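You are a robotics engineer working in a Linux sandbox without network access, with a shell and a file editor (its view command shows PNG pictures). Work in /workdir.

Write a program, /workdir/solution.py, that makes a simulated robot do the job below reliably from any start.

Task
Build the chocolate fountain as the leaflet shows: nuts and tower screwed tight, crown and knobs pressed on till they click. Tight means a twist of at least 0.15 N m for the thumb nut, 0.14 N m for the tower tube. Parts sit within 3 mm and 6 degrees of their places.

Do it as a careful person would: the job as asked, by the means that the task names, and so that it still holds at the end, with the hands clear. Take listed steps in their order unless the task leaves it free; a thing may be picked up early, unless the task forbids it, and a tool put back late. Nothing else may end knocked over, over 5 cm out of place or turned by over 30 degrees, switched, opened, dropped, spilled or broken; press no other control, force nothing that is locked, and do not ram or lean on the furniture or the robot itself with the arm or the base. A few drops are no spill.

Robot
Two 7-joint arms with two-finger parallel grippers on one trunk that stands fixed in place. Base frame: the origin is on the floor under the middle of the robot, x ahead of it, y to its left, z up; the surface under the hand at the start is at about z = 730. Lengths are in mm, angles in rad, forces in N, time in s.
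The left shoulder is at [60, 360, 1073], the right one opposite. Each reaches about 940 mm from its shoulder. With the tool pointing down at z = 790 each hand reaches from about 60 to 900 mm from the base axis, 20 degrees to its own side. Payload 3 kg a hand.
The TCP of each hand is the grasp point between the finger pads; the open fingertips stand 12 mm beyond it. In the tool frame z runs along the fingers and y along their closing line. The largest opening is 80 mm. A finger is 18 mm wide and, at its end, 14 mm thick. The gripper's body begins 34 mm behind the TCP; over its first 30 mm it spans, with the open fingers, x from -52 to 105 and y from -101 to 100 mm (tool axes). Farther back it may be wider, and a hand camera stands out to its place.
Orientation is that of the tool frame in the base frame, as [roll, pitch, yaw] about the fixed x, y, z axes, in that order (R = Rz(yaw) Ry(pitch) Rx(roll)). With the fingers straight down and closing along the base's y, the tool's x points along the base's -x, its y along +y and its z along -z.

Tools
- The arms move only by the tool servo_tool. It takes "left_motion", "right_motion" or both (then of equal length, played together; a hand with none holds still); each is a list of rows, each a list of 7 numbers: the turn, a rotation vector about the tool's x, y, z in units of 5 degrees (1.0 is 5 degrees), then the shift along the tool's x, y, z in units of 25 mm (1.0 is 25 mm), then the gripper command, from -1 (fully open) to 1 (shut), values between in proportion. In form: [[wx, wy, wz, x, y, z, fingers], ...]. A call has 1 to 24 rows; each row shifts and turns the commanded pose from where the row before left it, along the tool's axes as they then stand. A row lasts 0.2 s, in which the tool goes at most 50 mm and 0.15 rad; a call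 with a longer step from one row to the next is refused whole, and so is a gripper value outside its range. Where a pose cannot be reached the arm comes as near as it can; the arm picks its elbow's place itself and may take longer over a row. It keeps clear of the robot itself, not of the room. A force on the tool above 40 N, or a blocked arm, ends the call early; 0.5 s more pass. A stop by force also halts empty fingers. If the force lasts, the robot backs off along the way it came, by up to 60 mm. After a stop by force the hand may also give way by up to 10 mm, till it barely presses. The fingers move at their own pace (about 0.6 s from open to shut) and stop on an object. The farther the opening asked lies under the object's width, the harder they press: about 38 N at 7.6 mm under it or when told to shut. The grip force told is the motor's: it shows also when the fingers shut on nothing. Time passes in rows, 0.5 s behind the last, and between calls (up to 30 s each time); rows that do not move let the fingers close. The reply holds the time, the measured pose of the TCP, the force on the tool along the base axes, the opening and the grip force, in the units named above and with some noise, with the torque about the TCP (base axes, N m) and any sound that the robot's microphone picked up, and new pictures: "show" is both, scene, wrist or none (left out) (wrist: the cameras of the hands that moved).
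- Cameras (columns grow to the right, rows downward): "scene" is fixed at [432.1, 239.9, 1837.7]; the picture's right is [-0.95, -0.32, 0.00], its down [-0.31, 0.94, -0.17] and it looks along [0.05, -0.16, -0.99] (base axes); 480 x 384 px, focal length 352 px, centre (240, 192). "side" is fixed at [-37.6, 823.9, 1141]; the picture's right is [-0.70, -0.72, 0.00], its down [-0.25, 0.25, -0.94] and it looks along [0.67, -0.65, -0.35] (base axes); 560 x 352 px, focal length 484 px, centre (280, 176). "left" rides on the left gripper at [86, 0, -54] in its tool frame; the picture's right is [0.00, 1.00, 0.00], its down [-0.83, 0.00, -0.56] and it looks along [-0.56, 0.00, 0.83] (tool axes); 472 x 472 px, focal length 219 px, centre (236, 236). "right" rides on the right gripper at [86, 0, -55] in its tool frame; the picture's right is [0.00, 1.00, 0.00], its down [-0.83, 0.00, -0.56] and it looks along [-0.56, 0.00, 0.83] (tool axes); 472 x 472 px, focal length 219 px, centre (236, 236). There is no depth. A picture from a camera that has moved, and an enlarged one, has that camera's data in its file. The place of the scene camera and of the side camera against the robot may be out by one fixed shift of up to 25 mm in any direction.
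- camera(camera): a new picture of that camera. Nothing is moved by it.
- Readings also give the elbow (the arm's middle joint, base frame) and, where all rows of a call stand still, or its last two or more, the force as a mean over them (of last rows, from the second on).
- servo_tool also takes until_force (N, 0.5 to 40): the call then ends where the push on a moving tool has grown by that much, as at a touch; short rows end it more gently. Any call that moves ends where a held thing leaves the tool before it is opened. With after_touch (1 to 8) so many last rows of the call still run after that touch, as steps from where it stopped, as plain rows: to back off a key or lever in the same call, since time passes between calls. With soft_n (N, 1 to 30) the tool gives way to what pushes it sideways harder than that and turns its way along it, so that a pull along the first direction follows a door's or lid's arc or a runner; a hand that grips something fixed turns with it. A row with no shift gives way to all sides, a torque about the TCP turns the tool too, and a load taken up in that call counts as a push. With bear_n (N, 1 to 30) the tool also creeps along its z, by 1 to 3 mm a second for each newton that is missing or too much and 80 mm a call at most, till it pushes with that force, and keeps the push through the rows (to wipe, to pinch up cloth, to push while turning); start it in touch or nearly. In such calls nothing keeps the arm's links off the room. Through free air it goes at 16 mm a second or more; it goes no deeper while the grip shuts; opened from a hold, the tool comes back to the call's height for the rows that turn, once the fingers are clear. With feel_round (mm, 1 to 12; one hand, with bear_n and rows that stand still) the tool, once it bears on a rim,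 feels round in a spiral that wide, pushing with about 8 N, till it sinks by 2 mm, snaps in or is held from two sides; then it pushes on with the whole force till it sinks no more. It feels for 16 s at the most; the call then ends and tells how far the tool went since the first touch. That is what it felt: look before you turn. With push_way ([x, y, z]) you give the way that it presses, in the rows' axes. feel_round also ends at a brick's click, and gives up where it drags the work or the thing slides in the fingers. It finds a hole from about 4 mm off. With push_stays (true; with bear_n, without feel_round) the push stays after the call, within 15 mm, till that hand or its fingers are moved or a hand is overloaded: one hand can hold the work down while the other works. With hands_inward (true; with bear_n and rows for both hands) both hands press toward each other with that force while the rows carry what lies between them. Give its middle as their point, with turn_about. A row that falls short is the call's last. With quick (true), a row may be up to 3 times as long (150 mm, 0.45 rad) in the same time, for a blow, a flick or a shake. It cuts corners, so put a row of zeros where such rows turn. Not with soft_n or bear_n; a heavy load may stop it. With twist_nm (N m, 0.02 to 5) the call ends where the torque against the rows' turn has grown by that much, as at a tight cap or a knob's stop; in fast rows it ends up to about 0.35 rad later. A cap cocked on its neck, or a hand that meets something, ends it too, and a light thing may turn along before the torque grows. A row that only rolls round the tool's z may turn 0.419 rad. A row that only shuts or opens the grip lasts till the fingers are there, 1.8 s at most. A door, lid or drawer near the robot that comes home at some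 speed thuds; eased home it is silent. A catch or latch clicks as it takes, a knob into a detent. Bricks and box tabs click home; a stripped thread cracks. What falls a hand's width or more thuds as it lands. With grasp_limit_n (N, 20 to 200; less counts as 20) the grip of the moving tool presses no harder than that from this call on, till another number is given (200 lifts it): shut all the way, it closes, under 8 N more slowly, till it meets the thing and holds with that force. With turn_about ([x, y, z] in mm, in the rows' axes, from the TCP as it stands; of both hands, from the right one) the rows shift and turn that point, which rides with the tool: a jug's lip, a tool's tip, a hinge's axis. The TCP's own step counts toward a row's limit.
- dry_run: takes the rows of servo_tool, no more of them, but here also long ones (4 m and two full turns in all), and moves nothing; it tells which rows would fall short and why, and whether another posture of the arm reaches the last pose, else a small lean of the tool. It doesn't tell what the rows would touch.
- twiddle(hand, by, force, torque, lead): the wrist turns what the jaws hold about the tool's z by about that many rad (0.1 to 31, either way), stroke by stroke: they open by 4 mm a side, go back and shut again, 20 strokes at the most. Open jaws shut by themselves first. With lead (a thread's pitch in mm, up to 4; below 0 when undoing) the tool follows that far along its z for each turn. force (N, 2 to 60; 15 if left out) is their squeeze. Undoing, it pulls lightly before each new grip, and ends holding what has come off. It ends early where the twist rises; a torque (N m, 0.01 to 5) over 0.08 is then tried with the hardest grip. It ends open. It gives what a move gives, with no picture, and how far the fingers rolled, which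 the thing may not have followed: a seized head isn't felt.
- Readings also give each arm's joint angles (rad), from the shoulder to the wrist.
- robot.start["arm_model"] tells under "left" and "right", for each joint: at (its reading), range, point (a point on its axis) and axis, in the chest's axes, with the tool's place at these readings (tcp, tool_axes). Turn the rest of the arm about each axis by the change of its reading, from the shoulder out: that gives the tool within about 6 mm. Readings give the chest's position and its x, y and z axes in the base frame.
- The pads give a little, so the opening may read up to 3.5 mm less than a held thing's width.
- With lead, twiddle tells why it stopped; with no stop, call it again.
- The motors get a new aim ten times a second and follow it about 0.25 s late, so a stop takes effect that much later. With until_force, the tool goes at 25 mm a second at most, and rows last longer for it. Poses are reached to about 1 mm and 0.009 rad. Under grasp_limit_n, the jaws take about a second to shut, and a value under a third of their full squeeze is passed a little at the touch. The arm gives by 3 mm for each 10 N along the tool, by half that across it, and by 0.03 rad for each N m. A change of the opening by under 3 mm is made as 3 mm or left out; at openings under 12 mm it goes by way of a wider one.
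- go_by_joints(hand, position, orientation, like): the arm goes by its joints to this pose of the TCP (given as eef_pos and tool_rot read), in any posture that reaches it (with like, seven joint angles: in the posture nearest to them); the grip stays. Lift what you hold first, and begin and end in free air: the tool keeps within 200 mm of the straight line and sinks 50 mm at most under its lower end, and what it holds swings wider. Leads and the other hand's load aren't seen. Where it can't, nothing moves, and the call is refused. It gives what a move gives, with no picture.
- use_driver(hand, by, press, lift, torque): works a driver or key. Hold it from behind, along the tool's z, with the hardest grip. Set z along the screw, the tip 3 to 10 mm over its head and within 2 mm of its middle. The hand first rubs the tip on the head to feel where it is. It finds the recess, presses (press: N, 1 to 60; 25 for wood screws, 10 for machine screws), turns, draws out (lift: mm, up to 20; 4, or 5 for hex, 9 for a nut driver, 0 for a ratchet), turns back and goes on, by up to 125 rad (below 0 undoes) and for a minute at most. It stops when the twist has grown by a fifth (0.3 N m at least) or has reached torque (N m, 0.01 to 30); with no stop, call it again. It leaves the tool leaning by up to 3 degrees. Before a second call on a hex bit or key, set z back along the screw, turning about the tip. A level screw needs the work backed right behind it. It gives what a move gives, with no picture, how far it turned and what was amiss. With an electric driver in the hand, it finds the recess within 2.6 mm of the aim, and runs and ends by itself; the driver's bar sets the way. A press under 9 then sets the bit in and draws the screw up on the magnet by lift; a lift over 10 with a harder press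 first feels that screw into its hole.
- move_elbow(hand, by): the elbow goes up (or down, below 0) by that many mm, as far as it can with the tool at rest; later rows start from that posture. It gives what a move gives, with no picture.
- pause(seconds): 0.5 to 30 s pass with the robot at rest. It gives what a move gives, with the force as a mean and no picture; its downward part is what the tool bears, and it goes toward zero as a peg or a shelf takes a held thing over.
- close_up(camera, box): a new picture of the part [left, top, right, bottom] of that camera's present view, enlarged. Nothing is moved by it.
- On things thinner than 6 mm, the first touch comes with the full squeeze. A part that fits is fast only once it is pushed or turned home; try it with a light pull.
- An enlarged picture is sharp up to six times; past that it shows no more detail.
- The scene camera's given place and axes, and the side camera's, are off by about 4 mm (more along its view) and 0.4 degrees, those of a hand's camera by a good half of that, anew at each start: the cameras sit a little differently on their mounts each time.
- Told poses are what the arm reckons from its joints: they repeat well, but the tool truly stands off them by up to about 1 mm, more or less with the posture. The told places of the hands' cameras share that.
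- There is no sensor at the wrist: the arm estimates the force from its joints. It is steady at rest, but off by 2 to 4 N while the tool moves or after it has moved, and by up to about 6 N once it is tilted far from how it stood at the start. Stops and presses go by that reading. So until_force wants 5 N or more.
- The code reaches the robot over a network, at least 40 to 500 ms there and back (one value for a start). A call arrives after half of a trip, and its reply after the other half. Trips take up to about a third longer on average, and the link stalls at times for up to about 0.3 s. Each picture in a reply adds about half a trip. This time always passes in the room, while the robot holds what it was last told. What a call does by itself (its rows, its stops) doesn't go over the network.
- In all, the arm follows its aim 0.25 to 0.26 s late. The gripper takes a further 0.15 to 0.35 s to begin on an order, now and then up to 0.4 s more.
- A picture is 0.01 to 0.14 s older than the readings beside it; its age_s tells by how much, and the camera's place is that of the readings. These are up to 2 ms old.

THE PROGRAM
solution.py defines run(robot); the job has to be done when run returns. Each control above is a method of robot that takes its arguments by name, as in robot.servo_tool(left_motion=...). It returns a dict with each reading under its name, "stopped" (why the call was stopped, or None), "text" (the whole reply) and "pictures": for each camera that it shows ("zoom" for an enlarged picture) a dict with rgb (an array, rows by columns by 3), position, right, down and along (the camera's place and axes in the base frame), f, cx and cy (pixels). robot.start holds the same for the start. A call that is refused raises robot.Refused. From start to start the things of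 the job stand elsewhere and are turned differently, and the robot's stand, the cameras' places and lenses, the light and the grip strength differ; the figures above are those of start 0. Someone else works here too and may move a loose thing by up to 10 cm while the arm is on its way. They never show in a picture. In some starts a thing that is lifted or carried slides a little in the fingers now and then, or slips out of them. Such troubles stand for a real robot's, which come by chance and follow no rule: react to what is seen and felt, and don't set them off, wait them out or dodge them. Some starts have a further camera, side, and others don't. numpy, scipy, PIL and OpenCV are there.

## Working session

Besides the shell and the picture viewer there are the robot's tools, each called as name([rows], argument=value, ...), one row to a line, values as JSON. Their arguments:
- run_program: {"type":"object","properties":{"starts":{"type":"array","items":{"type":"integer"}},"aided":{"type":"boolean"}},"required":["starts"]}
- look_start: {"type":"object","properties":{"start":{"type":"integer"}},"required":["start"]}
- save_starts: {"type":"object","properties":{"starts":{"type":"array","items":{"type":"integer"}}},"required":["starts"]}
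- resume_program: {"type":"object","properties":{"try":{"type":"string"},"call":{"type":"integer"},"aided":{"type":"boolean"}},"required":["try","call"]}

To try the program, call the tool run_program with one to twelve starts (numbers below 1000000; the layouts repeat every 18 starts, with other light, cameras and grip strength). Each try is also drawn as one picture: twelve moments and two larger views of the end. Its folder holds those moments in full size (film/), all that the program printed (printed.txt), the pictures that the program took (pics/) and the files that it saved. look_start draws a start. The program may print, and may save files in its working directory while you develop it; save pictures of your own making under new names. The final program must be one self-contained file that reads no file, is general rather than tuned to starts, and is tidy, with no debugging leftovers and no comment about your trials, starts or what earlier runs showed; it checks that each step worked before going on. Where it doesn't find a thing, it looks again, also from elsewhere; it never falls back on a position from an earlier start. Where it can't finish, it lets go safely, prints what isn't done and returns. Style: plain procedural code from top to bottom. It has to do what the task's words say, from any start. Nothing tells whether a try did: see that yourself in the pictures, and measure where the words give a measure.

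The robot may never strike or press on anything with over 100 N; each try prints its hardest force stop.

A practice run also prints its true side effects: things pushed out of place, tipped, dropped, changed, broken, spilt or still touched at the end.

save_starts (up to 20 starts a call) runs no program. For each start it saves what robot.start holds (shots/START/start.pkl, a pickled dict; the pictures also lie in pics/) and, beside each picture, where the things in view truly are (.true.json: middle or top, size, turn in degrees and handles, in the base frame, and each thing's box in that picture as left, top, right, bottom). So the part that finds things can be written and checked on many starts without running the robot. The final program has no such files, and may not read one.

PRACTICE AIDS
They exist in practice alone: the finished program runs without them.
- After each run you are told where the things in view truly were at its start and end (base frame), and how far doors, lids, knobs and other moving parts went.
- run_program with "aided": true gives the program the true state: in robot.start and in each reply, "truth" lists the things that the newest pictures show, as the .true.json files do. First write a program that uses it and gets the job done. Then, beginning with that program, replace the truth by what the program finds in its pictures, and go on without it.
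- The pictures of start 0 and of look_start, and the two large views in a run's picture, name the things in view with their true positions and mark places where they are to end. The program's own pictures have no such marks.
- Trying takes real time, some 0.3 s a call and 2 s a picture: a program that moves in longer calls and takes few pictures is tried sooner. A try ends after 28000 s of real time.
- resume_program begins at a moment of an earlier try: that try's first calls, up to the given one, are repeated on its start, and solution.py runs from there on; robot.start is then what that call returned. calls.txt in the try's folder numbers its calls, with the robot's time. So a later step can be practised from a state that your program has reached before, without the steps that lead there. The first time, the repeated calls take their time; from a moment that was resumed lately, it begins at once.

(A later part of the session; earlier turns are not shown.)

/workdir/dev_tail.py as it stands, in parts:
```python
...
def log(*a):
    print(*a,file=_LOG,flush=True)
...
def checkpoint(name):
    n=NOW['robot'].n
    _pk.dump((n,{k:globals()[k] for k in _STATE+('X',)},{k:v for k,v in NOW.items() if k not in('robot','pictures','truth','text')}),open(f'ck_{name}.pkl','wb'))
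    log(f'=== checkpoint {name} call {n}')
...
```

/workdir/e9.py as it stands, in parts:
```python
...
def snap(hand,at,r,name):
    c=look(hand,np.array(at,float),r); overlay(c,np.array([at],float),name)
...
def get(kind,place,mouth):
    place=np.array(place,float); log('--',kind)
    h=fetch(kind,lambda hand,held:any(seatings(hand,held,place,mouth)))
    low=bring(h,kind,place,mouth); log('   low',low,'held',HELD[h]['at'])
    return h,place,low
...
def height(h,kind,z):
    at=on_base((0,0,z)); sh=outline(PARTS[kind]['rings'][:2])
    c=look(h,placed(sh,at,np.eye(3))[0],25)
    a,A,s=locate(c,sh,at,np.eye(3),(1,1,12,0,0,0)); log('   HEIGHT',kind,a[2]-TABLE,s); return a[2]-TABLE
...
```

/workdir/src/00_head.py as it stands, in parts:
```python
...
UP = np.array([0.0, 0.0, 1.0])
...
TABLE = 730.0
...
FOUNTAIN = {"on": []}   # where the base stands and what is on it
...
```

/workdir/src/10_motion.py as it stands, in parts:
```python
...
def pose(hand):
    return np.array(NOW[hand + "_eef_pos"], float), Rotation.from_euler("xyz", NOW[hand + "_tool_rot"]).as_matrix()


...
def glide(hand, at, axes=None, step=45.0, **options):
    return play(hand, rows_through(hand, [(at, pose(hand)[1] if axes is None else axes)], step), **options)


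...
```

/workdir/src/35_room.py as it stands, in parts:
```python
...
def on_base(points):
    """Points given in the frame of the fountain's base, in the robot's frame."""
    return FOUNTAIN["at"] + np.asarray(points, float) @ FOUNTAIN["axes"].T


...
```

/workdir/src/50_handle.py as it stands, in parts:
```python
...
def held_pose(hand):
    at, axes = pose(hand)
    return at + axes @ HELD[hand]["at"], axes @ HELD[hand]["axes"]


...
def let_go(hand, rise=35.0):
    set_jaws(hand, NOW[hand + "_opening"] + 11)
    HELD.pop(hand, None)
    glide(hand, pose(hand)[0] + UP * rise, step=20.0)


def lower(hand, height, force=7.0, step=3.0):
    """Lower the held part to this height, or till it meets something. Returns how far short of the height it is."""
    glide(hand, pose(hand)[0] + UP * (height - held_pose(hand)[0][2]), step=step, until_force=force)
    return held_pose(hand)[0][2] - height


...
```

```bash
cd /workdir; cat src/50_handle.py src/60_build.py
```

```text
# ---------------------------------------------------------------- taking parts and putting them down

def calibrate(hand):
    """Measure how the hand's camera really sits, from four views of one hub."""
    make_way_for(hand)
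    plans, posts = [], all_posts()
    for thing in THINGS:
        if thing["kind"].endswith(("tier", "foot")):
            top = thing["at"] + UP * height_of(thing["kind"])
            middle = bearing(top - SHOULDER[hand]) + 0.5 * WRIST_MIDDLE[hand]
            for extra in (0, 30, 60):
                poses = [(top - facing(middle + yaw) @ (side, across, up + extra), facing(middle + yaw))
                         for yaw, side, across, up in ((0, 0, 0, 170), (-1.45, 0, 0, 55), (0, 70, 45, 55), (1.45, 0, 0, 55))]
                if all(in_reach(hand, *each) and clearance(hand, *each, 80, posts) > 15 for each in poses):
                    plans.append((3 * extra + abs(apart(top, SHOULDER[hand]) - 550), thing, top, poses))
    if not plans:
        raise Trouble(f"the {hand} camera has nothing to be measured on")
    _, thing, top, poses = min(plans, key=lambda plan: plan[0])
    hub, views = outline([(radius, 0) for radius, _ in PARTS[thing["kind"]]["rings"][:2]]), []
    for each in poses:
        travel(hand, *each)
        camera = look(hand, hub[0] + top, 14)
        seen, _, share = locate(camera, hub, top, np.eye(3), (12, 12, 6, 0, 0, 0))
        views.append((camera, seen))
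        if share < 0.5 or solve_mount(hand, views, top[2]) > 3.5:
            MOUNT[hand] = np.zeros(6)
            raise Trouble(f"the {hand} camera could not be measured")
        top = np.append(seen[:2], top[2])


def grasps(thing):
    """Ways to grip a part: the tool's place and axes, its lean, and if the grip will do for fitting the part."""
    kind, at, axes = thing["kind"], thing["at"], thing["axes"]
    height = PARTS[kind]["grip"][0]
    leans = (0.0, -0.3, 0.3, -0.55, 0.55, -0.78, 0.78)
    if axes[2, 2] < 0.5:
        for z, flip, lean in ((z, flip, lean) for z in (58, 22, 76, 94, 112) for flip in (0, np.pi) for lean in leans):
            along = axes[:, 2] * np.cos(flip)
            across = np.cross(UP, along) / np.hypot(*along[:2])
            tool = np.column_stack([-along, across, np.cross(across, along)]) @ turn((0, lean, 0))
            yield at + axes[:, 2] * z, tool, lean, (z, flip, lean) == (58, 0, 0)
        return
    for yaw in np.radians(np.arange(0, 360, 15)):
        if kind == "basin":
            for side in (-1, 1):
                out = side * facing(yaw)[:, 1]
                yield at + 84.1 * out + height * UP, facing(yaw, 0.3 * np.cross(UP, out)), 0.0, True
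            continue
        for lean in leans:
            lift = 12 * np.cos(lean) + 9 * abs(np.sin(lean)) - 12
            fits = abs(lean) < (0.1 if kind in ("thumb nut", "tube") else 0.4)
            yield at + UP * (height + lift), facing(yaw) @ turn((0, lean, 0)), lean, fits


def opening_for(kind):
    return PARTS[kind]["grip"][1] + (19 if kind == "basin" else 12)


def grip_on(thing, at, axes):
    """A part's pose in the frame of a tool that stands so."""
    return {"kind": thing["kind"], "at": (thing["at"] - at) @ axes, "axes": axes.T @ thing["axes"]}


def tool_for(held, at, axes):
    """The tool's pose that gives a held part this pose."""
    tool = axes @ held["axes"].T
    return at - tool @ held["at"], tool


def held_pose(hand):
    at, axes = pose(hand)
    return at + axes @ HELD[hand]["at"], axes @ HELD[hand]["axes"]


def strain(hand, at, axes):
    """How much turning and stretching a pose asks of the arm."""
    yaw = lean_and_yaw(hand, at, axes)[1]
    middle = bearing(at - SHOULDER[hand]) + WRIST_MIDDLE[hand]
    stretch = max(np.linalg.norm(wrist_of(hand, at, axes)) - 660, 0) / 25
    return 0.4 * (yaw - middle) ** 2 + 0.8 * abs(yaw - lean_and_yaw(hand, *pose(hand))[1]) + stretch


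def choose_grasp(thing, hands, suits):
    """The best hand and pose for gripping a part, and whether suits() accepts that grip; if not, it is a makeshift."""
    options, posts = [], all_posts(thing)
    for hand in hands:
        for at, axes, lean, fits in grasps(thing):
            if in_reach(hand, at, axes) and in_reach(hand, at + 45 * UP, axes):
                room = clearance(hand, at, axes, opening_for(thing["kind"]), posts)
                failed = sum(kind == thing["kind"] and np.linalg.norm(at - there) < 20 and np.trace(axes.T @ turned) > 2.8
                             for kind, there, turned in FAILED)
                if room > 2.5:
                    options.append((min(room, 14) - 25 * abs(lean) - strain(hand, at, axes) - 12 * failed, hand, at, axes, fits))
    options.sort(key=lambda option: -option[0])
    for direct in (True, False):
        for _, hand, at, axes, fits in options:
            if not direct or fits and suits(hand, grip_on(thing, at, axes)):
                make_way_for(hand)
                if arm_follows(hand, [(at + 45 * UP, axes), (at, axes)]):
                    return hand, at, axes, direct
    raise Trouble(f"no hand can get at the {thing['kind']}")


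def inspect(hand, thing, axes):
    """Look at a loose part from close above, and note where exactly it is."""
    kind, lying = thing["kind"], thing["axes"][2, 2] < 0.5
    JAWS[hand] = 80.0
    top = middle_of(thing) + UP * (20 if lying else height_of(kind) / 2)
    travel(hand, *sight_pose(hand, top, axes, 35 + min(radius_of(kind) + 50 * lying, 70)))
    for reach in (14.0, 2.0):
        points = placed(shape_of(kind, pose(hand)[0], thing["at"], thing["axes"]), thing["at"], thing["axes"])[0]
        at, axes, share = find_part(look(hand, points, reach + 4), kind, thing["at"], thing["axes"], reach, 0.3 + lying * reach / 2)
        if share < (0.3 if kind in ("tube", "auger") else 0.5):
            MISTAKEN.append((kind, thing["at"]))
            raise Trouble(f"the {kind} is not where it was seen")
        thing.update(at=at, axes=axes)


def check_grip(hand):
    kind = HELD[hand]["kind"]
    opening, width = NOW[hand + "_opening"], PARTS[kind]["grip"][1]
    if not max(width - 4.5, 0.8) < opening < width + 3 or NOW[hand + "_grip_force"] < 0.7:
        raise Trouble(f"the {kind} is not properly between the fingers")


def pick_up(hand, thing, at, axes):
    kind = thing["kind"]
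    above = at + UP * max(thing["at"][2] + height_of(kind) * (thing["axes"][2, 2] > 0.5) + 24 - at[2], 45 * (kind == "tube"))
    JAWS[hand] = opening_for(kind)
    travel(hand, above, axes)
    settle(hand, above, axes, 1.2)
    FAILED.append((kind, at, axes))
    glide(hand, at, step=6.0, until_force=9)
    if pose(hand)[0][2] > at[2] + 2.5:
        raise Trouble(f"the fingers met something on their way to the {kind}")
    settle(hand, at, axes, 0.8)
    set_jaws(hand, PARTS[kind].get("shut", 0))
    THINGS[:] = [other for other in THINGS if other is not thing]
    HELD[hand] = grip_on(thing, *pose(hand))
    HELD[hand]["at"][1] = grip_on(thing, at, axes)["at"][1]
    check_grip(hand)
    if glide(hand, at + UP * (45 if kind == "auger" else 40), step=15.0)["stopped"]:
        raise Trouble(f"the {kind} could not be lifted")
    check_grip(hand)
    FAILED.pop()


def check_hold(hand):
    """Look at the held part, and note it if it has slid or turned in the fingers."""
    check_grip(hand)
    kind, (tool, tool_axes), (at, axes) = HELD[hand]["kind"], pose(hand), held_pose(hand)
    shape = shape_of(kind, tool + tool_axes @ LENS[hand]["at"], at, axes)
    if "shut" in PARTS[kind]:
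        across = tool_axes[:, 1] @ axes
        squash = np.outer(across, across) * (1 - NOW[hand + "_opening"] / PARTS[kind]["grip"][1])
        shape = placed(shape, 0, np.eye(3) - squash)
    camera = look(hand, placed(shape, at, axes)[0], 8)
    near = locate(camera, shape, at, axes, (1.5, 0.8, 0.6, 0.02, 0.04, 0.03), tool_axes, tool)
    far = locate(camera, shape, at, axes, (7, 2, 7, 0.1, 0.2, 0.2), tool_axes, tool)
    at, axes, share = far if far[2] > near[2] + 0.08 else near
    if share > 0.35:
        HELD[hand] = grip_on({"kind": kind, "at": at, "axes": axes}, tool, tool_axes)


def let_go(hand, rise=35.0):
    set_jaws(hand, NOW[hand + "_opening"] + 11)
    HELD.pop(hand, None)
    glide(hand, pose(hand)[0] + UP * rise, step=20.0)


def lower(hand, height, force=7.0, step=3.0):
    """Lower the held part to this height, or till it meets something. Returns how far short of the height it is."""
    glide(hand, pose(hand)[0] + UP * (height - held_pose(hand)[0][2]), step=step, until_force=force)
    return held_pose(hand)[0][2] - height


def set_down(hand):
    """Put the held part on a free place on the table where both hands can get at it."""
    held, posts, options = HELD[hand], all_posts(), []
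    kind, axes = held["kind"], held_pose(hand)[1]
    lying = axes[2, 2] < 0.5
    level = turn(lean_of(heading(bearing(axes[:, 2])) - 0.05 * UP)) if lying else np.eye(3)
    level = turn(turn_of(level @ turn(lean_of(axes[:, 2])).T)) @ axes
    for x, y in ((x, y) for x in range(420, 760, 20) for y in range(-260, 420, 20)):
        middle = np.array([x, y, TABLE + 20.0 * lying])
        room = (np.hypot(posts[:, 0] - x, posts[:, 1] - y) - posts[:, 2]).min() - (65 if lying else radius_of(kind))
        far = max(apart(middle, SHOULDER[each]) for each in HANDS)
        options.append((min(room, 45) - max(far - 740, 0) / 2 - apart(middle, pose(hand)[0]) / 60, middle))
    for _, middle in sorted(options, key=lambda option: -option[0])[:25]:
        turns = [spin(yaw) @ level for yaw in np.radians(np.arange(0, 360, 15))]
        things = [{"kind": kind, "at": middle - 62 * lying * axes[:, 2], "axes": axes} for axes in turns]
        for thing in sorted(things, key=lambda thing: strain(hand, *tool_for(held, thing["at"], thing["axes"]))):
            at, axes = tool_for(held, thing["at"], thing["axes"])
            retaken = not lying or any(fits and in_reach(each, there, turned) and clearance(each, there, turned, 47, posts) > 8
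                                       for there, turned, _, fits in grasps(thing) for each in HANDS)
            if (in_reach(hand, at, axes) and clearance(hand, at, axes, opening_for(kind), posts, load_of(hand)) > 5
                    and retaken and arm_follows(hand, [(at + 40 * UP, axes), (at, axes)])):
                travel(hand, at + 40 * UP, axes)
                check_grip(hand)
                glide(hand, at + 9 * UP)
                lower(hand, thing["at"][2] - 3, step=2.0)
                let_go(hand, 45.0)
                THINGS.append(thing)
                return thing
    raise Trouble(f"there is no free place for the {kind}")


def fetch(kind, suits):
    """Pick up a part in a grip that suits(); if there is none where it is, move it first. Returns the hand."""
    things = [thing for thing in THINGS if thing["kind"] == kind]
    if not things:
        raise Trouble(f"the {kind} was not found")
    thing = min(things, key=lambda thing: apart(thing["at"], (400, 0)))
    for _ in range(3):
        hand, at, axes, _ = choose_grasp(thing, HANDS, suits)
        inspect(hand, thing, axes)
        hand, at, axes, direct = choose_grasp(thing, [hand], suits)
        pick_up(hand, thing, at, axes)
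        if direct:
            return hand
        thing = set_down(hand)
    raise Trouble(f"the {kind} could not be taken in a useful grip")


def pass_over(giver):
    """Hand the tube, held across its middle, to the other hand, which takes it by its upper end. Returns that hand."""
    taker, posts = other_than(giver), all_posts()
    side = np.sign(SHOULDER[taker][1])
    giving, taking = (facing(way * np.pi / 2, (way * np.pi / 4, 0, 0)) for way in (side, -side))
    for height in np.arange(170.0, 330.0, 10.0):
        end = np.array([480.0, 0.0, TABLE + height])
        there = end - giving @ (HELD[giver]["at"] + HELD[giver]["axes"][:, 2] * height_of("tube"))
        if min(clearance(giver, there, giving, 50, posts, load_of(giver)), clearance(taker, end, taking, 80, posts)) > 30:
            break
    travel(giver, there, giving)
    check_hold(giver)
    at, axes = held_pose(giver)
    JAWS[taker] = 60.0
    travel(taker, at + axes[:, 2] * (height_of("tube") + 30), taking)
    shape = shape_of("tube", pose(taker)[0] + taking @ LENS[taker]["at"], at, axes)
    at, axes, share = locate(look(taker, placed(shape, at, axes)[0], 8), shape, at, axes, (5, 5, 4, 0.05, 0.05, 0), axes)
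    if share < 0.3:
        raise Trouble("the tube was not seen in the other hand")
    taking = taking @ turn(lean_of(-axes[:, 2] @ taking))
    grip = at + axes[:, 2] * PARTS["tube"]["grip"][0]
    settle(taker, grip + axes[:, 2] * 35, taking, 1.0)
    if glide(taker, grip, step=6.0, until_force=9)["stopped"]:
        raise Trouble("the fingers met something on their way to the tube")
    settle(taker, grip, taking, 0.6)
    set_jaws(taker, 0)
    HELD[taker] = grip_on({"kind": "tube", "at": at, "axes": axes}, *pose(taker))
    HELD[taker]["at"][1] = 0
    check_grip(taker)
    set_jaws(giver, 60)
    del HELD[giver]
    glide(giver, pose(giver)[0] - 70 * giving[:, 2], step=25.0)
    park(giver)
    return taker


# ---------------------------------------------------------------- fitting parts to the fountain

def marks_for(kind, place):
    """What to aim by when fitting a part: an outline in the base's frame."""
    fitted = dict(FOUNTAIN["on"])
    if kind.endswith("knob"):
        points, tangents = outline([(16.4, 24), (14.25, 24)])
        return placed(joined((points * (1, 1.11, 1), tangents * (1, 1.11, 1)), outline([(2, 35)])), place * (1, 1, 0), np.eye(3))
    if "tube" in fitted:
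        return outline([(radius, z + fitted[name][2]) for name in ("tube", "auger") if name in fitted for radius, z in PARTS[name]["rings"]])
    if kind == "tube":
        return outline([(radius, z + fitted["foot"][2]) for radius, z in PARTS["foot"]["rings"]])
    free = [stud for stud in STUDS if all(apart(stud, there) > 5 for _, there in FOUNTAIN["on"])]
    return outline([(6, 62), (1.5, 75)] + [(1.7, 69.5, x, y) for x, y, _ in free], 0.6)


def take_aim(hand, kind, place, axes):
    """Look at the fountain from above the place, with the tool turned as it will be, and note where exactly it stands."""
    marks = marks_for(kind, place)
    point = on_base(np.append(place[:2], marks[0][:, 2].max()))
    aside = 0.55 * axes @ HELD[hand]["at"] * (1, 1, 0) if kind == "basin" else 0
    travel(hand, *sight_pose(hand, point + aside, axes, 45))
    swivel = 0.025 * (np.ptp(marks[0][:, :2], axis=0).max() > 45)
    camera = look(hand, on_base(marks[0]), 14)
    fits = [locate(camera, marks, FOUNTAIN["at"], FOUNTAIN["axes"], np.array([3, 3, 0.3, 0, 0, swivel]) * (k, k, 1, 1, 1, k))
            for k in (1, 4)]
    at, base_axes, share = fits[fits[1][2] > fits[0][2] + 0.1]
    if share < 0.35:
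        raise Trouble(f"the place for the {kind} was not seen")
    FOUNTAIN.update(at=np.append(at[:2], TABLE), axes=base_axes)


def seatings(hand, held, place, mouth):
    """Ways to bring a held part to its place: their merit, the part's turn on the base, and the height to let it go at."""
    kind, posts = held["kind"], all_posts()
    for yaw in np.radians(np.arange(0, 360, 120 if "holes" in PARTS[kind] else 15)):
        at, axes = tool_for(held, on_base(place), FOUNTAIN["axes"] @ spin(yaw))
        if not in_reach(hand, at + UP * (mouth + 12 - place[2]), axes):
            continue
        for rise in np.arange(0, mouth - place[2] - 12, 3.0) if kind.endswith(("tier", "sleeve")) else [0.0]:
            room = clearance(hand, at + UP * rise, axes, opening_for(kind), posts)
            if room > 2.5 and in_reach(hand, at + UP * rise, axes):
                yield min(room, 12) * (rise == 0) - rise / 3 - strain(hand, at, axes), spin(yaw), place[2] + rise
                break


def bring(hand, kind, place, mouth):
    """Carry the held part to just above the height at which it first meets the fountain. Returns its turn and lowest height."""
    ways = list(seatings(hand, HELD[hand], place, mouth))
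    if not ways:
        raise Trouble(f"the {kind} cannot be brought to its place")
    _, turned, lowest = max(ways, key=lambda way: way[0])
    take_aim(hand, kind, place, tool_for(HELD[hand], on_base(place), FOUNTAIN["axes"] @ turned)[1])
    check_hold(hand)
    above = on_base(np.append(place[:2], mouth + 5)), FOUNTAIN["axes"] @ turned
    travel(hand, *tool_for(HELD[hand], *above))
    check_hold(hand)
    settle(hand, *tool_for(HELD[hand], *above))
    return lowest


def screw_home(hand, pitch, torque):
    """Turn the part between the fingers till it is tight, and take the hand away. Returns how far it was turned."""
    turned = 0.0
    for _ in range(8):
        reply = call("twiddle", hand=hand, by=12.0, force=30, torque=torque, lead=pitch)
        turned += reply["fingers rolled"]
        if reply["stopped"]:
            break
    JAWS[hand] = NOW[hand + "_opening"]
    HELD.pop(hand)
    at, axes = pose(hand)
    excess = wrist_roll(hand) - np.clip(wrist_roll(hand), -2, 2)
    play(hand, rows_through(hand, [(at + 35 * UP, axes), (at + 35 * UP, spin(-excess) @ axes)], 20.0))
    return turned


def begin(robot):
    NOW.update(robot.start, robot=robot)
    for hand in HANDS:
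        picture, (at, axes) = robot.start["pictures"][hand], pose(hand)
        LENS[hand] = {"at": (np.array(picture["position"]) - at) @ axes, "f": picture["f"],
                      "axes": axes.T @ np.column_stack([picture["right"], picture["down"], picture["along"]]),
                      "centre": np.array([picture["cx"], picture["cy"]], float), "size": np.array(picture["rgb"].shape[1::-1], float)}
        MOUNT[hand], JAWS[hand] = np.zeros(6), 80.0
```

```bash
cd /workdir; cat dev_tail.py exp_common.py e9.py build.py
```

```text
# ================= DEV =================
import pickle as _pk, time as _time, re as _re
np.set_printoptions(precision=2,suppress=True,linewidth=170)
_LOG=open('log.txt','w')
def log(*a):
    print(*a,file=_LOG,flush=True)
class _Dev:
    def __init__(s,r,n): s.r=r; s.n=n; s.h='left'; s.start=r.start; s.Refused=r.Refused
    def __getattr__(s,name):
        f=getattr(s.r,name)
        def g(**k):
            s.n+=1
            try: rep=f(**k)
            except s.r.Refused as e:
                log(f'#{s.n} {name} REFUSED {e}'); raise
            h=k.get('hand') or ('left' if 'left_motion' in k else 'right' if 'right_motion' in k else getattr(s,'h','left')); s.h=h
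            o={a:(len(b) if a.endswith('_motion') else b) for a,b in k.items() if a not in('hand','box')}
            if h+'_eef_pos' in rep:
                t=rep['text']
                extra=[l for l in t.split('\n') if l.strip() and not _re.match(r'(t:|left_|right_|chest|truth|left joints|right joints)',l)]
                log(f"#{s.n} {name[:5]} {' '.join(f'{a}={b}' for a,b in o.items()).replace('_motion','')} t{rep['t']:.0f} {np.array(rep[h+'_eef_pos'])} F{np.array(rep[h+'_ft_force'])} M{np.array(rep[h+'_moment'])} o{rep[h+'_opening']} g{rep[h+'_grip_force']}",' | '.join(extra)[:400])
            elif name=='dry_run': log(f'#{s.n} dry',rep['text'][:200])
            return rep
        return g
_N=[0]
def overlay(c,P,name,col=(0,255,0)):
    im=np.ascontiguousarray(c['rgb'][...,::-1].astype(np.uint8))
    for q in project(c,P)-0.5:
        if abs(q).max()<3000: cv2.circle(im,(int(q[0]*8),int(q[1]*8)),8,col,-1,cv2.LINE_AA,3)
    _N[0]+=1
    cv2.imwrite(f'o{NOW["robot"].n:03d}_{_N[0]:03d}_{name}.jpg',im,[1,88])
_locate=locate
def locate(camera,shape,near,axes,*a,**k):
    r=_locate(camera,shape,near,axes,*a,**k)
    if camera['rgb'].shape[0]>600 or _Q[0]: return r
    log('    loc',r[0],'moved',r[0]-near,'tilt',np.degrees(lean_of(r[1][:,2])[:2]),'dyaw',round(np.degrees(turn_of(r[1]@axes.T)[2]),1),'share',round(r[2],2))
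    overlay(camera,placed(shape,r[0],r[1])[0],'loc')
    return r
_Q=[0]
_find_part=find_part
def find_part(camera,kind,at,axes,*a):
    _Q[0]=1; r=_find_part(camera,kind,at,axes,*a); _Q[0]=0
    if camera['rgb'].shape[0]<=600:
        log('    find',kind,r[0],'moved',r[0]-at,'share',round(r[2],2))
        overlay(camera,placed(shape_of(kind,camera['at'],r[0],r[1]),r[0],r[1])[0],'find')
    return r
_camera_from=camera_from
def camera_from(picture,hand):
    c=_camera_from(picture,hand)
    _pk.dump(dict(c,rgb=cv2.imencode('.png',picture['rgb'])[1]),open(f'c{NOW["robot"].n:03d}.pkl','wb'))
    return c
_solve_mount=solve_mount
def solve_mount(hand,*a):
    r=_solve_mount(hand,*a); log('    mount',hand,MOUNT[hand][:3],np.degrees(MOUNT[hand][3:]),'misfit',round(r,2)); return r
_STATE=('JAWS','LENS','MOUNT','HELD','THINGS','FOUNTAIN','CLUTTER','MISTAKEN','FAILED')
X={}
def checkpoint(name):
    n=NOW['robot'].n
    _pk.dump((n,{k:globals()[k] for k in _STATE+('X',)},{k:v for k,v in NOW.items() if k not in('robot','pictures','truth','text')}),open(f'ck_{name}.pkl','wb'))
    log(f'=== checkpoint {name} call {n}')
def dev_begin(robot):
    if _RESUME:
        n,st,now=_pk.loads(_RESUME)
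        for k,v in st.items():
            g=globals()[k]
            g.extend(v) if isinstance(g,list) else g.update(v)
        NOW.update(now); NOW.update(robot.start); NOW['robot']=_Dev(robot,n)
        return True
    NOW.update(robot.start); NOW['robot']=_Dev(robot,0)
    return False
ALL=['basin','seal','foot']+['thumb nut']*3+['tube','auger','large tier','sleeve','medium tier','sleeve','small tier','crown','red knob','white knob']
def snap(hand,at,r,name):
    c=look(hand,np.array(at,float),r); overlay(c,np.array([at],float),name)
def start(robot):
    if dev_begin(robot): return True
    r=NOW['robot']; begin(r)
    survey(ALL,np.zeros(3)); log([(t['kind'],t['at'][:2].round().tolist(),round(float(t['score']),2)) for t in THINGS],FOUNTAIN['pins'])
    for h in HANDS: calibrate(h)
    checkpoint('cal')
def get(kind,place,mouth):
    place=np.array(place,float); log('--',kind)
    h=fetch(kind,lambda hand,held:any(seatings(hand,held,place,mouth)))
    low=bring(h,kind,place,mouth); log('   low',low,'held',HELD[h]['at'])
    return h,place,low
def run(robot):
    import traceback
    try: start(robot); main()
    except Exception: log(traceback.format_exc()[-700:])
def done(kind,place=None): return any(k==kind and (place is None or apart(p,place)<5 and abs(p[2]-place[2])<5) for k,p in FOUNTAIN['on'])
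ALL=['basin','seal','foot']+['thumb nut']*3+['tube','auger','large tier','sleeve','medium tier','sleeve','small tier','crown','red knob','white knob']
def snap(hand,at,r,name):
    c=look(hand,np.array(at,float),r); overlay(c,np.array([at],float),name)
def start(robot):
    if dev_begin(robot): return True
    r=NOW['robot']; begin(r)
    survey(ALL,np.zeros(3)); log([(t['kind'],t['at'][:2].round().tolist(),round(float(t['score']),2)) for t in THINGS],FOUNTAIN['pins'])
    for h in HANDS: calibrate(h)
    checkpoint('cal')
def get(kind,place,mouth):
    place=np.array(place,float); log('--',kind)
    h=fetch(kind,lambda hand,held:any(seatings(hand,held,place,mouth)))
    low=bring(h,kind,place,mouth); log('   low',low,'held',HELD[h]['at'])
    return h,place,low
def run(robot):
    import traceback
    try: start(robot); main()
    except Exception: log(traceback.format_exc()[-700:])
def done(kind,place=None): return any(k==kind and (place is None or apart(p,place)<5 and abs(p[2]-place[2])<5) for k,p in FOUNTAIN['on'])
def height(h,kind,z):
    at=on_base((0,0,z)); sh=outline(PARTS[kind]['rings'][:2])
    c=look(h,placed(sh,at,np.eye(3))[0],25)
    a,A,s=locate(c,sh,at,np.eye(3),(1,1,12,0,0,0)); log('   HEIGHT',kind,a[2]-TABLE,s); return a[2]-TABLE
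def main():
    HELD.clear(); FOUNTAIN['on'].append(('tube',np.array([0,0,62.])))
    h,place,low=get('auger',(0,0,63),187)
    checkpoint('augerup')
    log('   short',lower(h,TABLE+low-5,step=4)-5); snap(h,on_base((0,0,190)),25,'auger')
    let_go(h); snap(h,on_base((0,0,190)),25,'auger'); FOUNTAIN['on'].append(('auger',place)); checkpoint('auger')
    z=91
    for kind in ('large tier','sleeve','medium tier','sleeve','small tier'):
        h,place,low=get(kind,(0,0,z-{'large tier':0,'sleeve':0,'medium tier':11,'small tier':9}[kind]),207)
        log('   short',lower(h,TABLE+low,step=3)); snap(h,on_base((0,0,190)),35,'tier')
        let_go(h,50); z=height(h,kind,place[2]); FOUNTAIN['on'].append((kind,np.array([0,0,z]))); z+=height_of(kind)
        checkpoint(kind.replace(' ','')+str(len(FOUNTAIN['on'])))
"""build.py [exp.py|-|final] [run_dir checkpoint]"""
import sys,glob,pickle
src=''.join(open(f).read() for f in sorted(glob.glob('/workdir/src/*.py')))
if sys.argv[1]!='final':
    ck=None
    if len(sys.argv)>2:
        ck=open(f'/workdir/runs/{sys.argv[2]}/ck_{sys.argv[3]}.pkl','rb').read()
        if len(sys.argv)>4: ck=pickle.dumps((int(sys.argv[4]),*pickle.loads(ck)[1:]))
        print('resume try',sys.argv[2],'call',pickle.loads(ck)[0])
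    src+=f'\n_RESUME={ck!r}\n'+open('/workdir/dev_tail.py').read()+open(sys.argv[1]).read()
open('/workdir/solution.py','w').write(src)
compile(src,'s','exec')
```

```bash
cd /workdir; cat > e10m.py <<'EOF'
def main():
    h,place,low=get('crown',(0,0,174),207)
    checkpoint('crownup')
    log('   short',lower(h,TABLE+low-3,step=3)-3); snap(h,on_base((0,0,190)),35,'crown')
    for f in (15,25,35):
        r=glide(h,pose(h)[0]-UP*8,step=1.5,until_force=f); log(r['text']); log('  z',held_pose(h)[0]-[0,0,TABLE])
    let_go(h,50); z=height(h,'crown',place[2]); FOUNTAIN['on'].append(('crown',np.array([0,0,z])))
    checkpoint('crown')
    for kind in ('red knob','white knob'):
        h,place,low=get(kind,FOUNTAIN['pins'][kind]+24*UP,35)
        checkpoint(kind[:3]+'up')
        log('   short',lower(h,TABLE+low-3,step=2)-3); snap(h,on_base(place),25,'knob')
        for f in (15,25):
            r=glide(h,pose(h)[0]-UP*8,step=1.5,until_force=f); log(r['text']); log('  z',held_pose(h)[0]-[0,0,TABLE])
        let_go(h,50); snap(h,on_base(place),25,'knob'); FOUNTAIN['on'].append((kind,place))
EOF
cat exp_common.py > e10.py; sed -n '/^def height/,/HEIGHT/p' e9.py >> e10.py; cat e10m.py >> e10.py; python3 build.py e10.py 025_start0 smalltier10
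```

```text
resume try 025_start0 call 306
```

resume_program(try="025_start0", call=306)

```text
start 0: the program ran to its end; ended at 626 s after 36 calls; force stops 0; side effects: fountain heat is still touched; picture: runs/026_start0/film.png
truly, at the start (base frame, mm): fountain base middle [639.0, 150.0, 767.0], turned -93.0 degrees; fountain basin middle [546.0, 359.0, 746.0], turned -90.0 degrees; shaft seal middle [808.0, 211.0, 734.0], turned -132.0 degrees; tower foot middle [747.0, 308.0, 741.0], turned -159.0 degrees; auger middle [700.0, -89.0, 814.0], turned -97.0 degrees; large tier middle [717.0, 490.0, 743.0], turned -103.0 degrees; spacer sleeve middle [448.0, 507.0, 737.0], turned 115.0 degrees; medium tier middle [731.0, -229.0, 742.0], turned 170.0 degrees; spacer sleeve middle [581.0, 494.0, 737.0], turned 118.0 degrees; small tier middle [483.0, -222.0, 741.0], turned 45.0 degrees; thumb nut middle [491.0, 191.0, 745.0], turned 139.0 degrees; thumb nut middle [482.0, 239.0, 745.0], turned 177.0 degrees; thumb nut middle [485.0, -94.0, 745.0], turned 112.0 degrees; tower tube middle [563.0, -50.0, 750.0], turned 117.0 degrees; crown middle [447.0, -18.0, 745.0], turned -8.0 degrees; heat knob middle [490.0, 59.0, 739.0], turned 150.0 degrees
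truly, at the end (base frame, mm): fountain base middle [639.0, 151.0, 767.0], turned -94.0 degrees; fountain basin middle [670.0, 147.0, 796.0], turned -93.0 degrees; tower foot middle [682.0, 148.0, 794.0], turned -94.0 degrees; auger middle [670.0, 149.0, 863.0], turned 79.0 degrees; large tier middle [671.0, 148.0, 835.0], turned -108.0 degrees; spacer sleeve middle [671.0, 148.0, 855.0], turned 111.0 degrees; medium tier middle [729.0, -225.0, 742.0], turned 165.0 degrees; spacer sleeve middle [672.0, 149.0, 869.0], turned 115.0 degrees; small tier middle [483.0, -222.0, 741.0], turned 45.0 degrees; thumb nut middle [491.0, 191.0, 745.0], turned 139.0 degrees; thumb nut middle [482.0, 239.0, 745.0], turned 177.0 degrees; thumb nut middle [485.0, -94.0, 745.0], turned 112.0 degrees; tower tube middle [671.0, 149.0, 854.0], turned -115.0 degrees; crown middle [671.0, 149.0, 922.0], turned -16.0 degrees; heat knob middle [490.0, 58.0, 780.0], turned 150.0 degrees; flow knob middle [779.0, -39.0, 739.0], turned -91.0 degrees
```

```bash
cd /workdir; grep -vE 'servo [a-z]+=[0-9]+ t.*g[0-9.]+ $|dry ' runs/026_start0/log.txt | cut -c1-260 | head -70; tail -5 runs/025_start0/calls.txt; tail -8 runs/025_start0/log.txt | cut -c1-200
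```

```text
-- crown
    find crown [447.69 -18.06 730.  ] moved [ 3.14 -0.71 -0.  ] share 0.81
    find crown [447.53 -18.11 730.  ] moved [-0.16 -0.05 -0.  ] share 0.8
#315 servo left=5 until_force=9 t579 [447.8 -18.1 758.4] F[-0.1 -0.7  1. ] M[ 0.12  0.12 -0.08] o64.0 g0.0 
    loc [670.94 147.41 730.01] moved [2.09 0.17 0.01] tilt [-0.  0.] dyaw 0.0 share 0.74
    loc [670.95 147.41 730.01] moved [2.11 0.17 0.01] tilt [-0.  0.] dyaw -0.0 share 0.74
    loc [724.   110.58 953.65] moved [-0.14 -0.05 -0.04] tilt [0.05 0.04] dyaw 0.0 share 0.71
    loc [724.22 110.37 953.48] moved [ 0.08 -0.25 -0.21] tilt [-0.02 -0.04] dyaw 0.1 share 0.72
    loc [672.09 147.69 941.77] moved [0.18 0.01 0.02] tilt [ 0.03 -0.04] dyaw -0.0 share 0.7
    loc [672.11 147.68 941.77] moved [ 0.2  -0.    0.02] tilt [ 0.01 -0.06] dyaw -0.0 share 0.7
   low 174.0 held [ 0.59 -0.01 28.43]
=== checkpoint crownup call 324
#325 servo left=14 until_force=7.0 t596 [671.6 146.7 935.5] F[ 0.4  0.2 -2.5] M[ 0.03  0.16 -0.19] o50.2 g38.3 heard: snap | stopped in row 14 (left hand): the force on the tool changed by as much as was asked; the commanded pose now lies on the row's line, as
   short 3.0757236993786137
#327 servo left=6 until_force=15 t599 [671.7 146.5 935.3] F[-0.9  3.5 13.4] M[ 0.04  0.08 -0.1 ] o50.2 g38.4 
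t: 598.7
left_eef_pos: [671.7, 146.5, 935.3]
left_tool_rot: [3.137, 0.004, 2.551]
left_ft_force: [-0.9, 3.5, 13.4]
left_moment: [0.04, 0.08, -0.1]
left_opening: 50.2
left_grip_force: 38.4
left_joint angles: [2.447, -1.129, -1.745, 1.731, -1.157, 1.346, 0.361]
left_elbow: [335.9, 484.0, 1195.1]
right_eef_pos: [379.9, -519.9, 1061.9]
right_tool_rot: [-3.14, -0.002, -3.14]
right_ft_force: [0.8, -1.0, -0.8]
right_moment: [0.09, 0.15, -0.1]
right_opening: 53.1
right_grip_force: 0.0
right_joint angles: [-2.443, 1.1, 2.182, 2.588, -0.827, 1.454, 0.25]
right_elbow: [-95.9, -578.9, 1259.0]
left joints allow a turn about the tool's z of: [4.014, -1.92]
chest position: [-0.2, -0.1, 1072.9]
chest axes: [[1.0, 0.0, 0.0003], [0.0, 1.0, 0.0], [-0.0003, 0.0, 1.0]]
  z [671.37 146.87 176.87]
#328 servo left=6 until_force=25 t601 [672.2 146.4 931.7] F[-0.1  2.2 21.6] M[ 0.08  0.21 -0.1 ] o49.5 g35.4 
t: 600.6
left_eef_pos: [672.2, 146.4, 931.7]
left_tool_rot: [3.14, 0.005, 2.551]
left_ft_force: [-0.1, 2.2, 21.6]
left_moment: [0.08, 0.21, -0.1]
left_opening: 49.5
left_grip_force: 35.4
left_joint angles: [2.449, -1.134, -1.751, 1.731, -1.161, 1.337, 0.361]
left_elbow: [337.0, 484.9, 1193.1]
right_eef_pos: [379.7, -520.0, 1061.9]
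right_tool_rot: [-3.14, -0.002, -3.14]
right_ft_force: [1.2, -1.0, -0.7]
right_moment: [0.09, 0.19, -0.1]
right_opening: 53.1
right_grip_force: 0.0
right_joint angles: [-2.443, 1.1, 2.182, 2.588, -0.827, 1.454, 0.25]
right_elbow: [-95.9, -578.9, 1259.0]
left joints allow a turn about the tool's z of: [4.014, -1.92]
chest position: [-0.4, -0.2, 1072.9]
chest axes: [[1.0, 0.0, 0.0005], [0.0, 1.0, 0.0001], [-0.0005, -0.0001, 1.0]]
  z [671.85 146.68 173.27]
#329 servo left=6 until_force=35 t603 [672.3 146.3 931.6] F[-3.1  4.8 36.4] M[ 0.04  0.27 -0.11] o49.5 g35.5 
t: 602.6
left_eef_pos: [672.3, 146.3, 931.6]
left_tool_rot: [3.14, 0.009, 2.552]
left_ft_force: [-3.1, 4.8, 36.4]
left_moment: [0.04, 0.27, -0.11]
left_opening: 49.5
left_grip_force: 35.5
left_joint angles: [2.447, -1.134, -1.752, 1.733, -1.162, 1.332, 0.361]
left_elbow: [337.0, 484.9, 1193.1]
right_eef_pos: [379.4, -520.0, 1062.1]
right_tool_rot: [-3.14, 0.0, -3.14]
302 559.9 s servo_tool
303 560.2 s close_up
304 561.6 s servo_tool
305 563.0 s servo_tool
306 563.3 s close_up
   low 151.51948702218567 held [ 8.08  0.27 25.84]
#302 servo right=21 until_force=7.0 t560 [668.2 146.8 908.8] F[ 2.4 -1.3  3.4] M[-0.05  0.31  0.09] o41.9 g37.8 
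   short 0.20517777992233732
#304 servo right=1 t562 [668.2 147.  907.6] F[ 1.7 -1.   1.3] M[0.06 0.27 0.05] o52.8 g0.1 
#305 servo right=3 t563 [668.2 146.9 957.2] F[ 1.1 -0.9  0.7] M[-0.06  0.25 -0.03] o52.8 g0.1 
    loc [668.59 147.49 880.86] moved [-0.26  0.26 -0.66] tilt [-0. -0.] dyaw 0.0 share 0.51
   HEIGHT small tier 150.85684908335077 0.5138888888888888
=== checkpoint smalltier10 call 306
```

View /workdir/runs/026_start0/film.png

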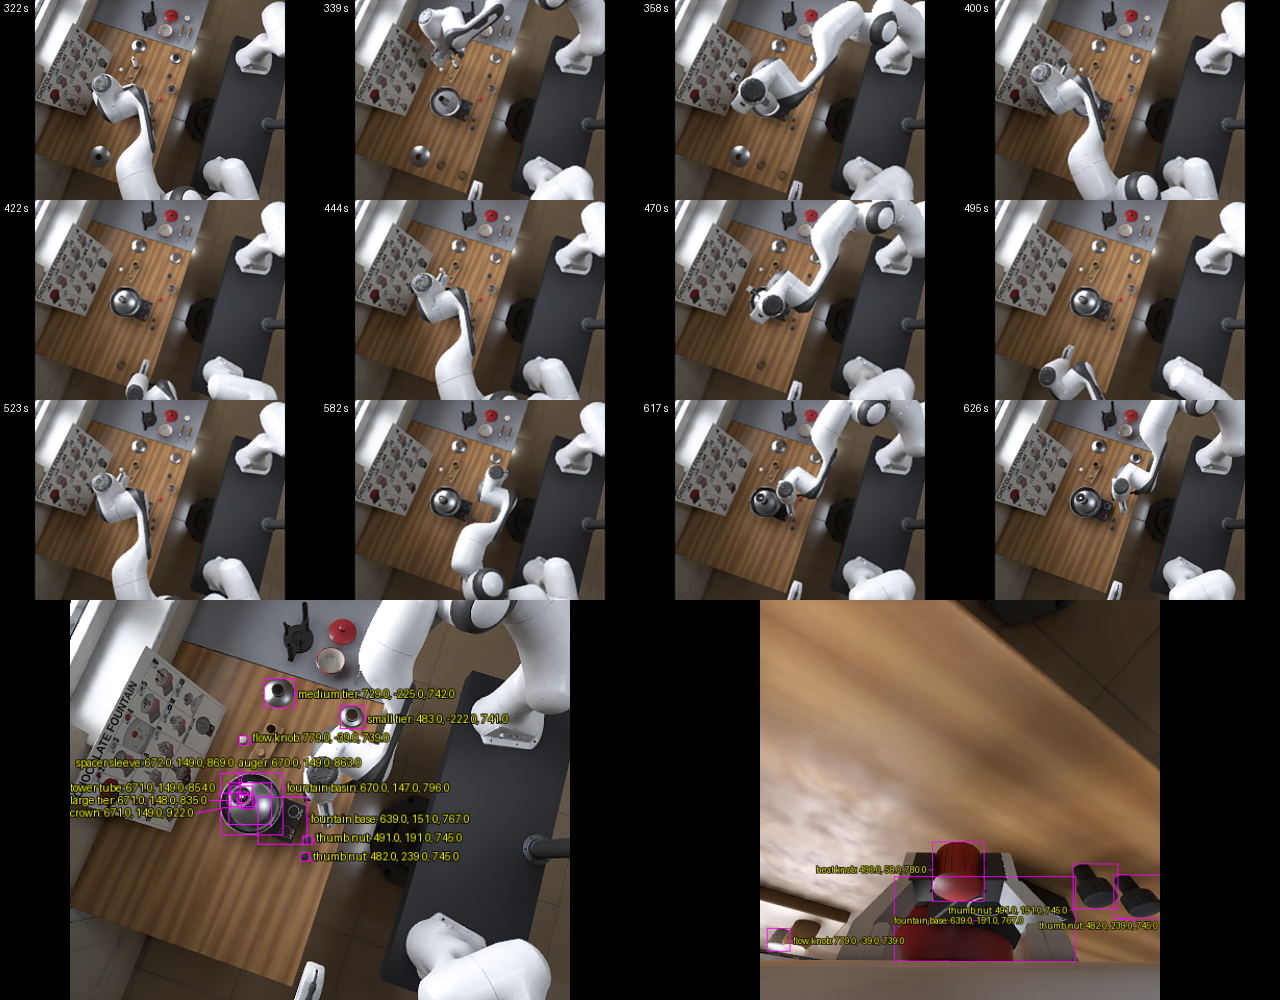

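```bash
cd /workdir; sed -n '/HEIGHT crown/,$p' runs/026_start0/log.txt | cut -c1-220 | tail -22; echo; ls runs/025_start0 | grep -vE '^(c|o)[0-9]'; sed -n '/-- medium tier/,/HEIGHT medium/p' runs/025_start0/log.txt | cut -c1-200 | head -40
```

```text
#334 dry every row is in reach
#335 servo right=19 t617 [548.7  93.7 794.3] F[1.9 0.2 0.8] M[-0.18  0.3  -0.08] o79.9 g0.2 
    find red knob [489.52  58.16 730.01] moved [ 0.82 -0.91  0.01] share 0.67
    find red knob [489.4   58.1  730.04] moved [-0.12 -0.06  0.03] share 0.7
#338 dry every row is in reach
#339 servo right=4 t621 [488.9  57.6 771. ] F[ 1.7 -1.2  0.2] M[ 0.09  0.18 -0.18] o36.6 g0.2 
#340 servo right=5 until_force=9 t623 [489.5  58.1 744.3] F[ 1.3 -1.5  0.8] M[-0.07  0.13  0.09] o36.6 g0.0 
#341 servo right=1 t624 [489.6  58.1 744.4] F[ 1.3 -1.6  0.9] M[-0.06  0.12  0.09] o23.8 g38.0 
#342 servo right=3 t625 [489.1  57.8 785.1] F[1.2 0.3 0.2] M[-0.19  0.21 -0.04] o23.8 g38.5 
Traceback (most recent call last):
  File "solution.py", line 1297, in run
    try: start(robot); main()
                       ~~~~^^
  File "solution.py", line 1313, in main
    h,place,low=get(kind,FOUNTAIN['pins'][kind]+24*UP,35)
                ~~~^^^^^^^^^^^^^^^^^^^^^^^^^^^^^^^^^^^^^^
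  File "solution.py", line 1293, in get
    low=bring(h,kind,place,mouth); log('   low',low,'held',HELD[h]['at'])
  File "solution.py", line 1171, in bring
    raise Trouble(f"the {kind} cannot be brought to its place")
<run_path>.Trouble: the red knob cannot be brought to its place


calls.txt
ck_auger.pkl
ck_augerup.pkl
ck_largetier6.pkl
ck_mediumtier8.pkl
ck_sleeve7.pkl
ck_sleeve9.pkl
ck_smalltier10.pkl
film
film.png
log.txt
pics
printed.txt
solution.py
-- medium tier
#222 servo left=15 t449 [ 380.9  521.4 1058.1] F[-0.5  0.3  1.2] M[-0.17  0.01 -0.12] o52.8 g0.0 
#223 dry every row is in reach
#224 servo right=16 t454 [ 773. -203.  840.] F[ 1.9 -0.3  0.8] M[-0.15  0.23 -0.01] o79.9 g0.0 
    find medium tier [ 730.03 -229.07  730.02] moved [2.22 1.03 0.02] share 0.77
    find medium tier [ 730.01 -229.03  730.04] moved [-0.02  0.05  0.02] share 0.72
#227 dry every row is in reach
#228 servo right=4 t457 [ 729.3 -229.   778.6] F[ 0.8 -1.2  0.2] M[ 0.23  0.28 -0.08] o55.1 g0.1 
#229 servo right=4 until_force=9 t459 [ 730.4 -228.8  759.6] F[ 1.  -0.8  1.3] M[-0.04  0.01 -0.07] o55.1 g0.1 
#230 servo right=1 t461 [ 730.5 -229.1  759.7] F[ 0.9 -0.9  1.2] M[-0.01  0.01 -0.01] o41.6 g37.8 
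#231 servo right=3 t462 [ 730.  -228.9  798.3] F[ 0.6 -1.  -0.2] M[-0.14 -0.01 -0.24] o41.6 g37.9 
#232 servo right=24 t470 [620.5 163.9 980.5] F[ 2.1  0.4 -0.5] M[-0.3   0.24 -0.32] o41.2 g35.8 
    loc [669.99 147.28 730.01] moved [-0.85 -0.26  0.01] tilt [-0.  0.] dyaw 0.0 share 0.46
    loc [669.98 147.28 730.01] moved [-0.86 -0.26  0.01] tilt [-0.  0.] dyaw 0.0 share 0.47
    loc [620.06 163.81 951.34] moved [-0.75  0.21  0.5 ] tilt [0.12 0.41] dyaw -0.0 share 0.78
    loc [620.48 163.62 952.13] moved [-0.33  0.02  1.29] tilt [0.16 0.5 ] dyaw -0.0 share 0.83
#235 servo right=4 t473 [670.7 147.5 971.7] F[ 1.5 -0.7  0.5] M[-0.18  0.12 -0.2 ] o41.2 g35.7 
    loc [670.62 147.39 942.8 ] moved [ 0.22 -0.    0.26] tilt [ 0.02 -0.12] dyaw -0.0 share 0.83
    loc [670.86 147.29 943.23] moved [ 0.45 -0.1   0.69] tilt [-0.02 -0.13] dyaw 0.0 share 0.86
#237 servo right=3 t475 [669.6 147.4 970.4] F[ 1.8 -0.4 -0.9] M[-0.03  0.15 -0.17] o41.2 g35.8 
   low 124.82100757773742 held [-8.71 -0.02 27.56]
#238 servo right=24 until_force=7.0 t480 [670.2 147.4 900.6] F[ 2.2 -1.2  3.7] M[-0.02  0.23 -0.12] o41.2 g36.2 
#239 servo right=5 until_force=7.0 t482 [670.2 147.7 900.6] F[1.2 0.4 1.1] M[-0.12  0.23 -0.17] o41.2 g36.0 stopped in row 3 (right hand): the force on the tool changed by as much as was asked; the co
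   short 16.87542489362488
#241 servo right=1 t483 [670.2 147.6 900.7] F[1.5 0.4 0.8] M[-0.12  0.26 -0.17] o52.1 g0.0 
#242 servo right=3 t485 [670.  146.7 950.7] F[ 2.8 -1.7  0.1] M[-0.02  0.26 -0.1 ] o52.1 g0.0 
    loc [670.07 147.2  850.97] moved [ 0.08 -0.08 -0.85] tilt [-0. -0.] dyaw -0.0 share 0.42
   HEIGHT medium tier 120.97161511516765 0.4166666666666667
```

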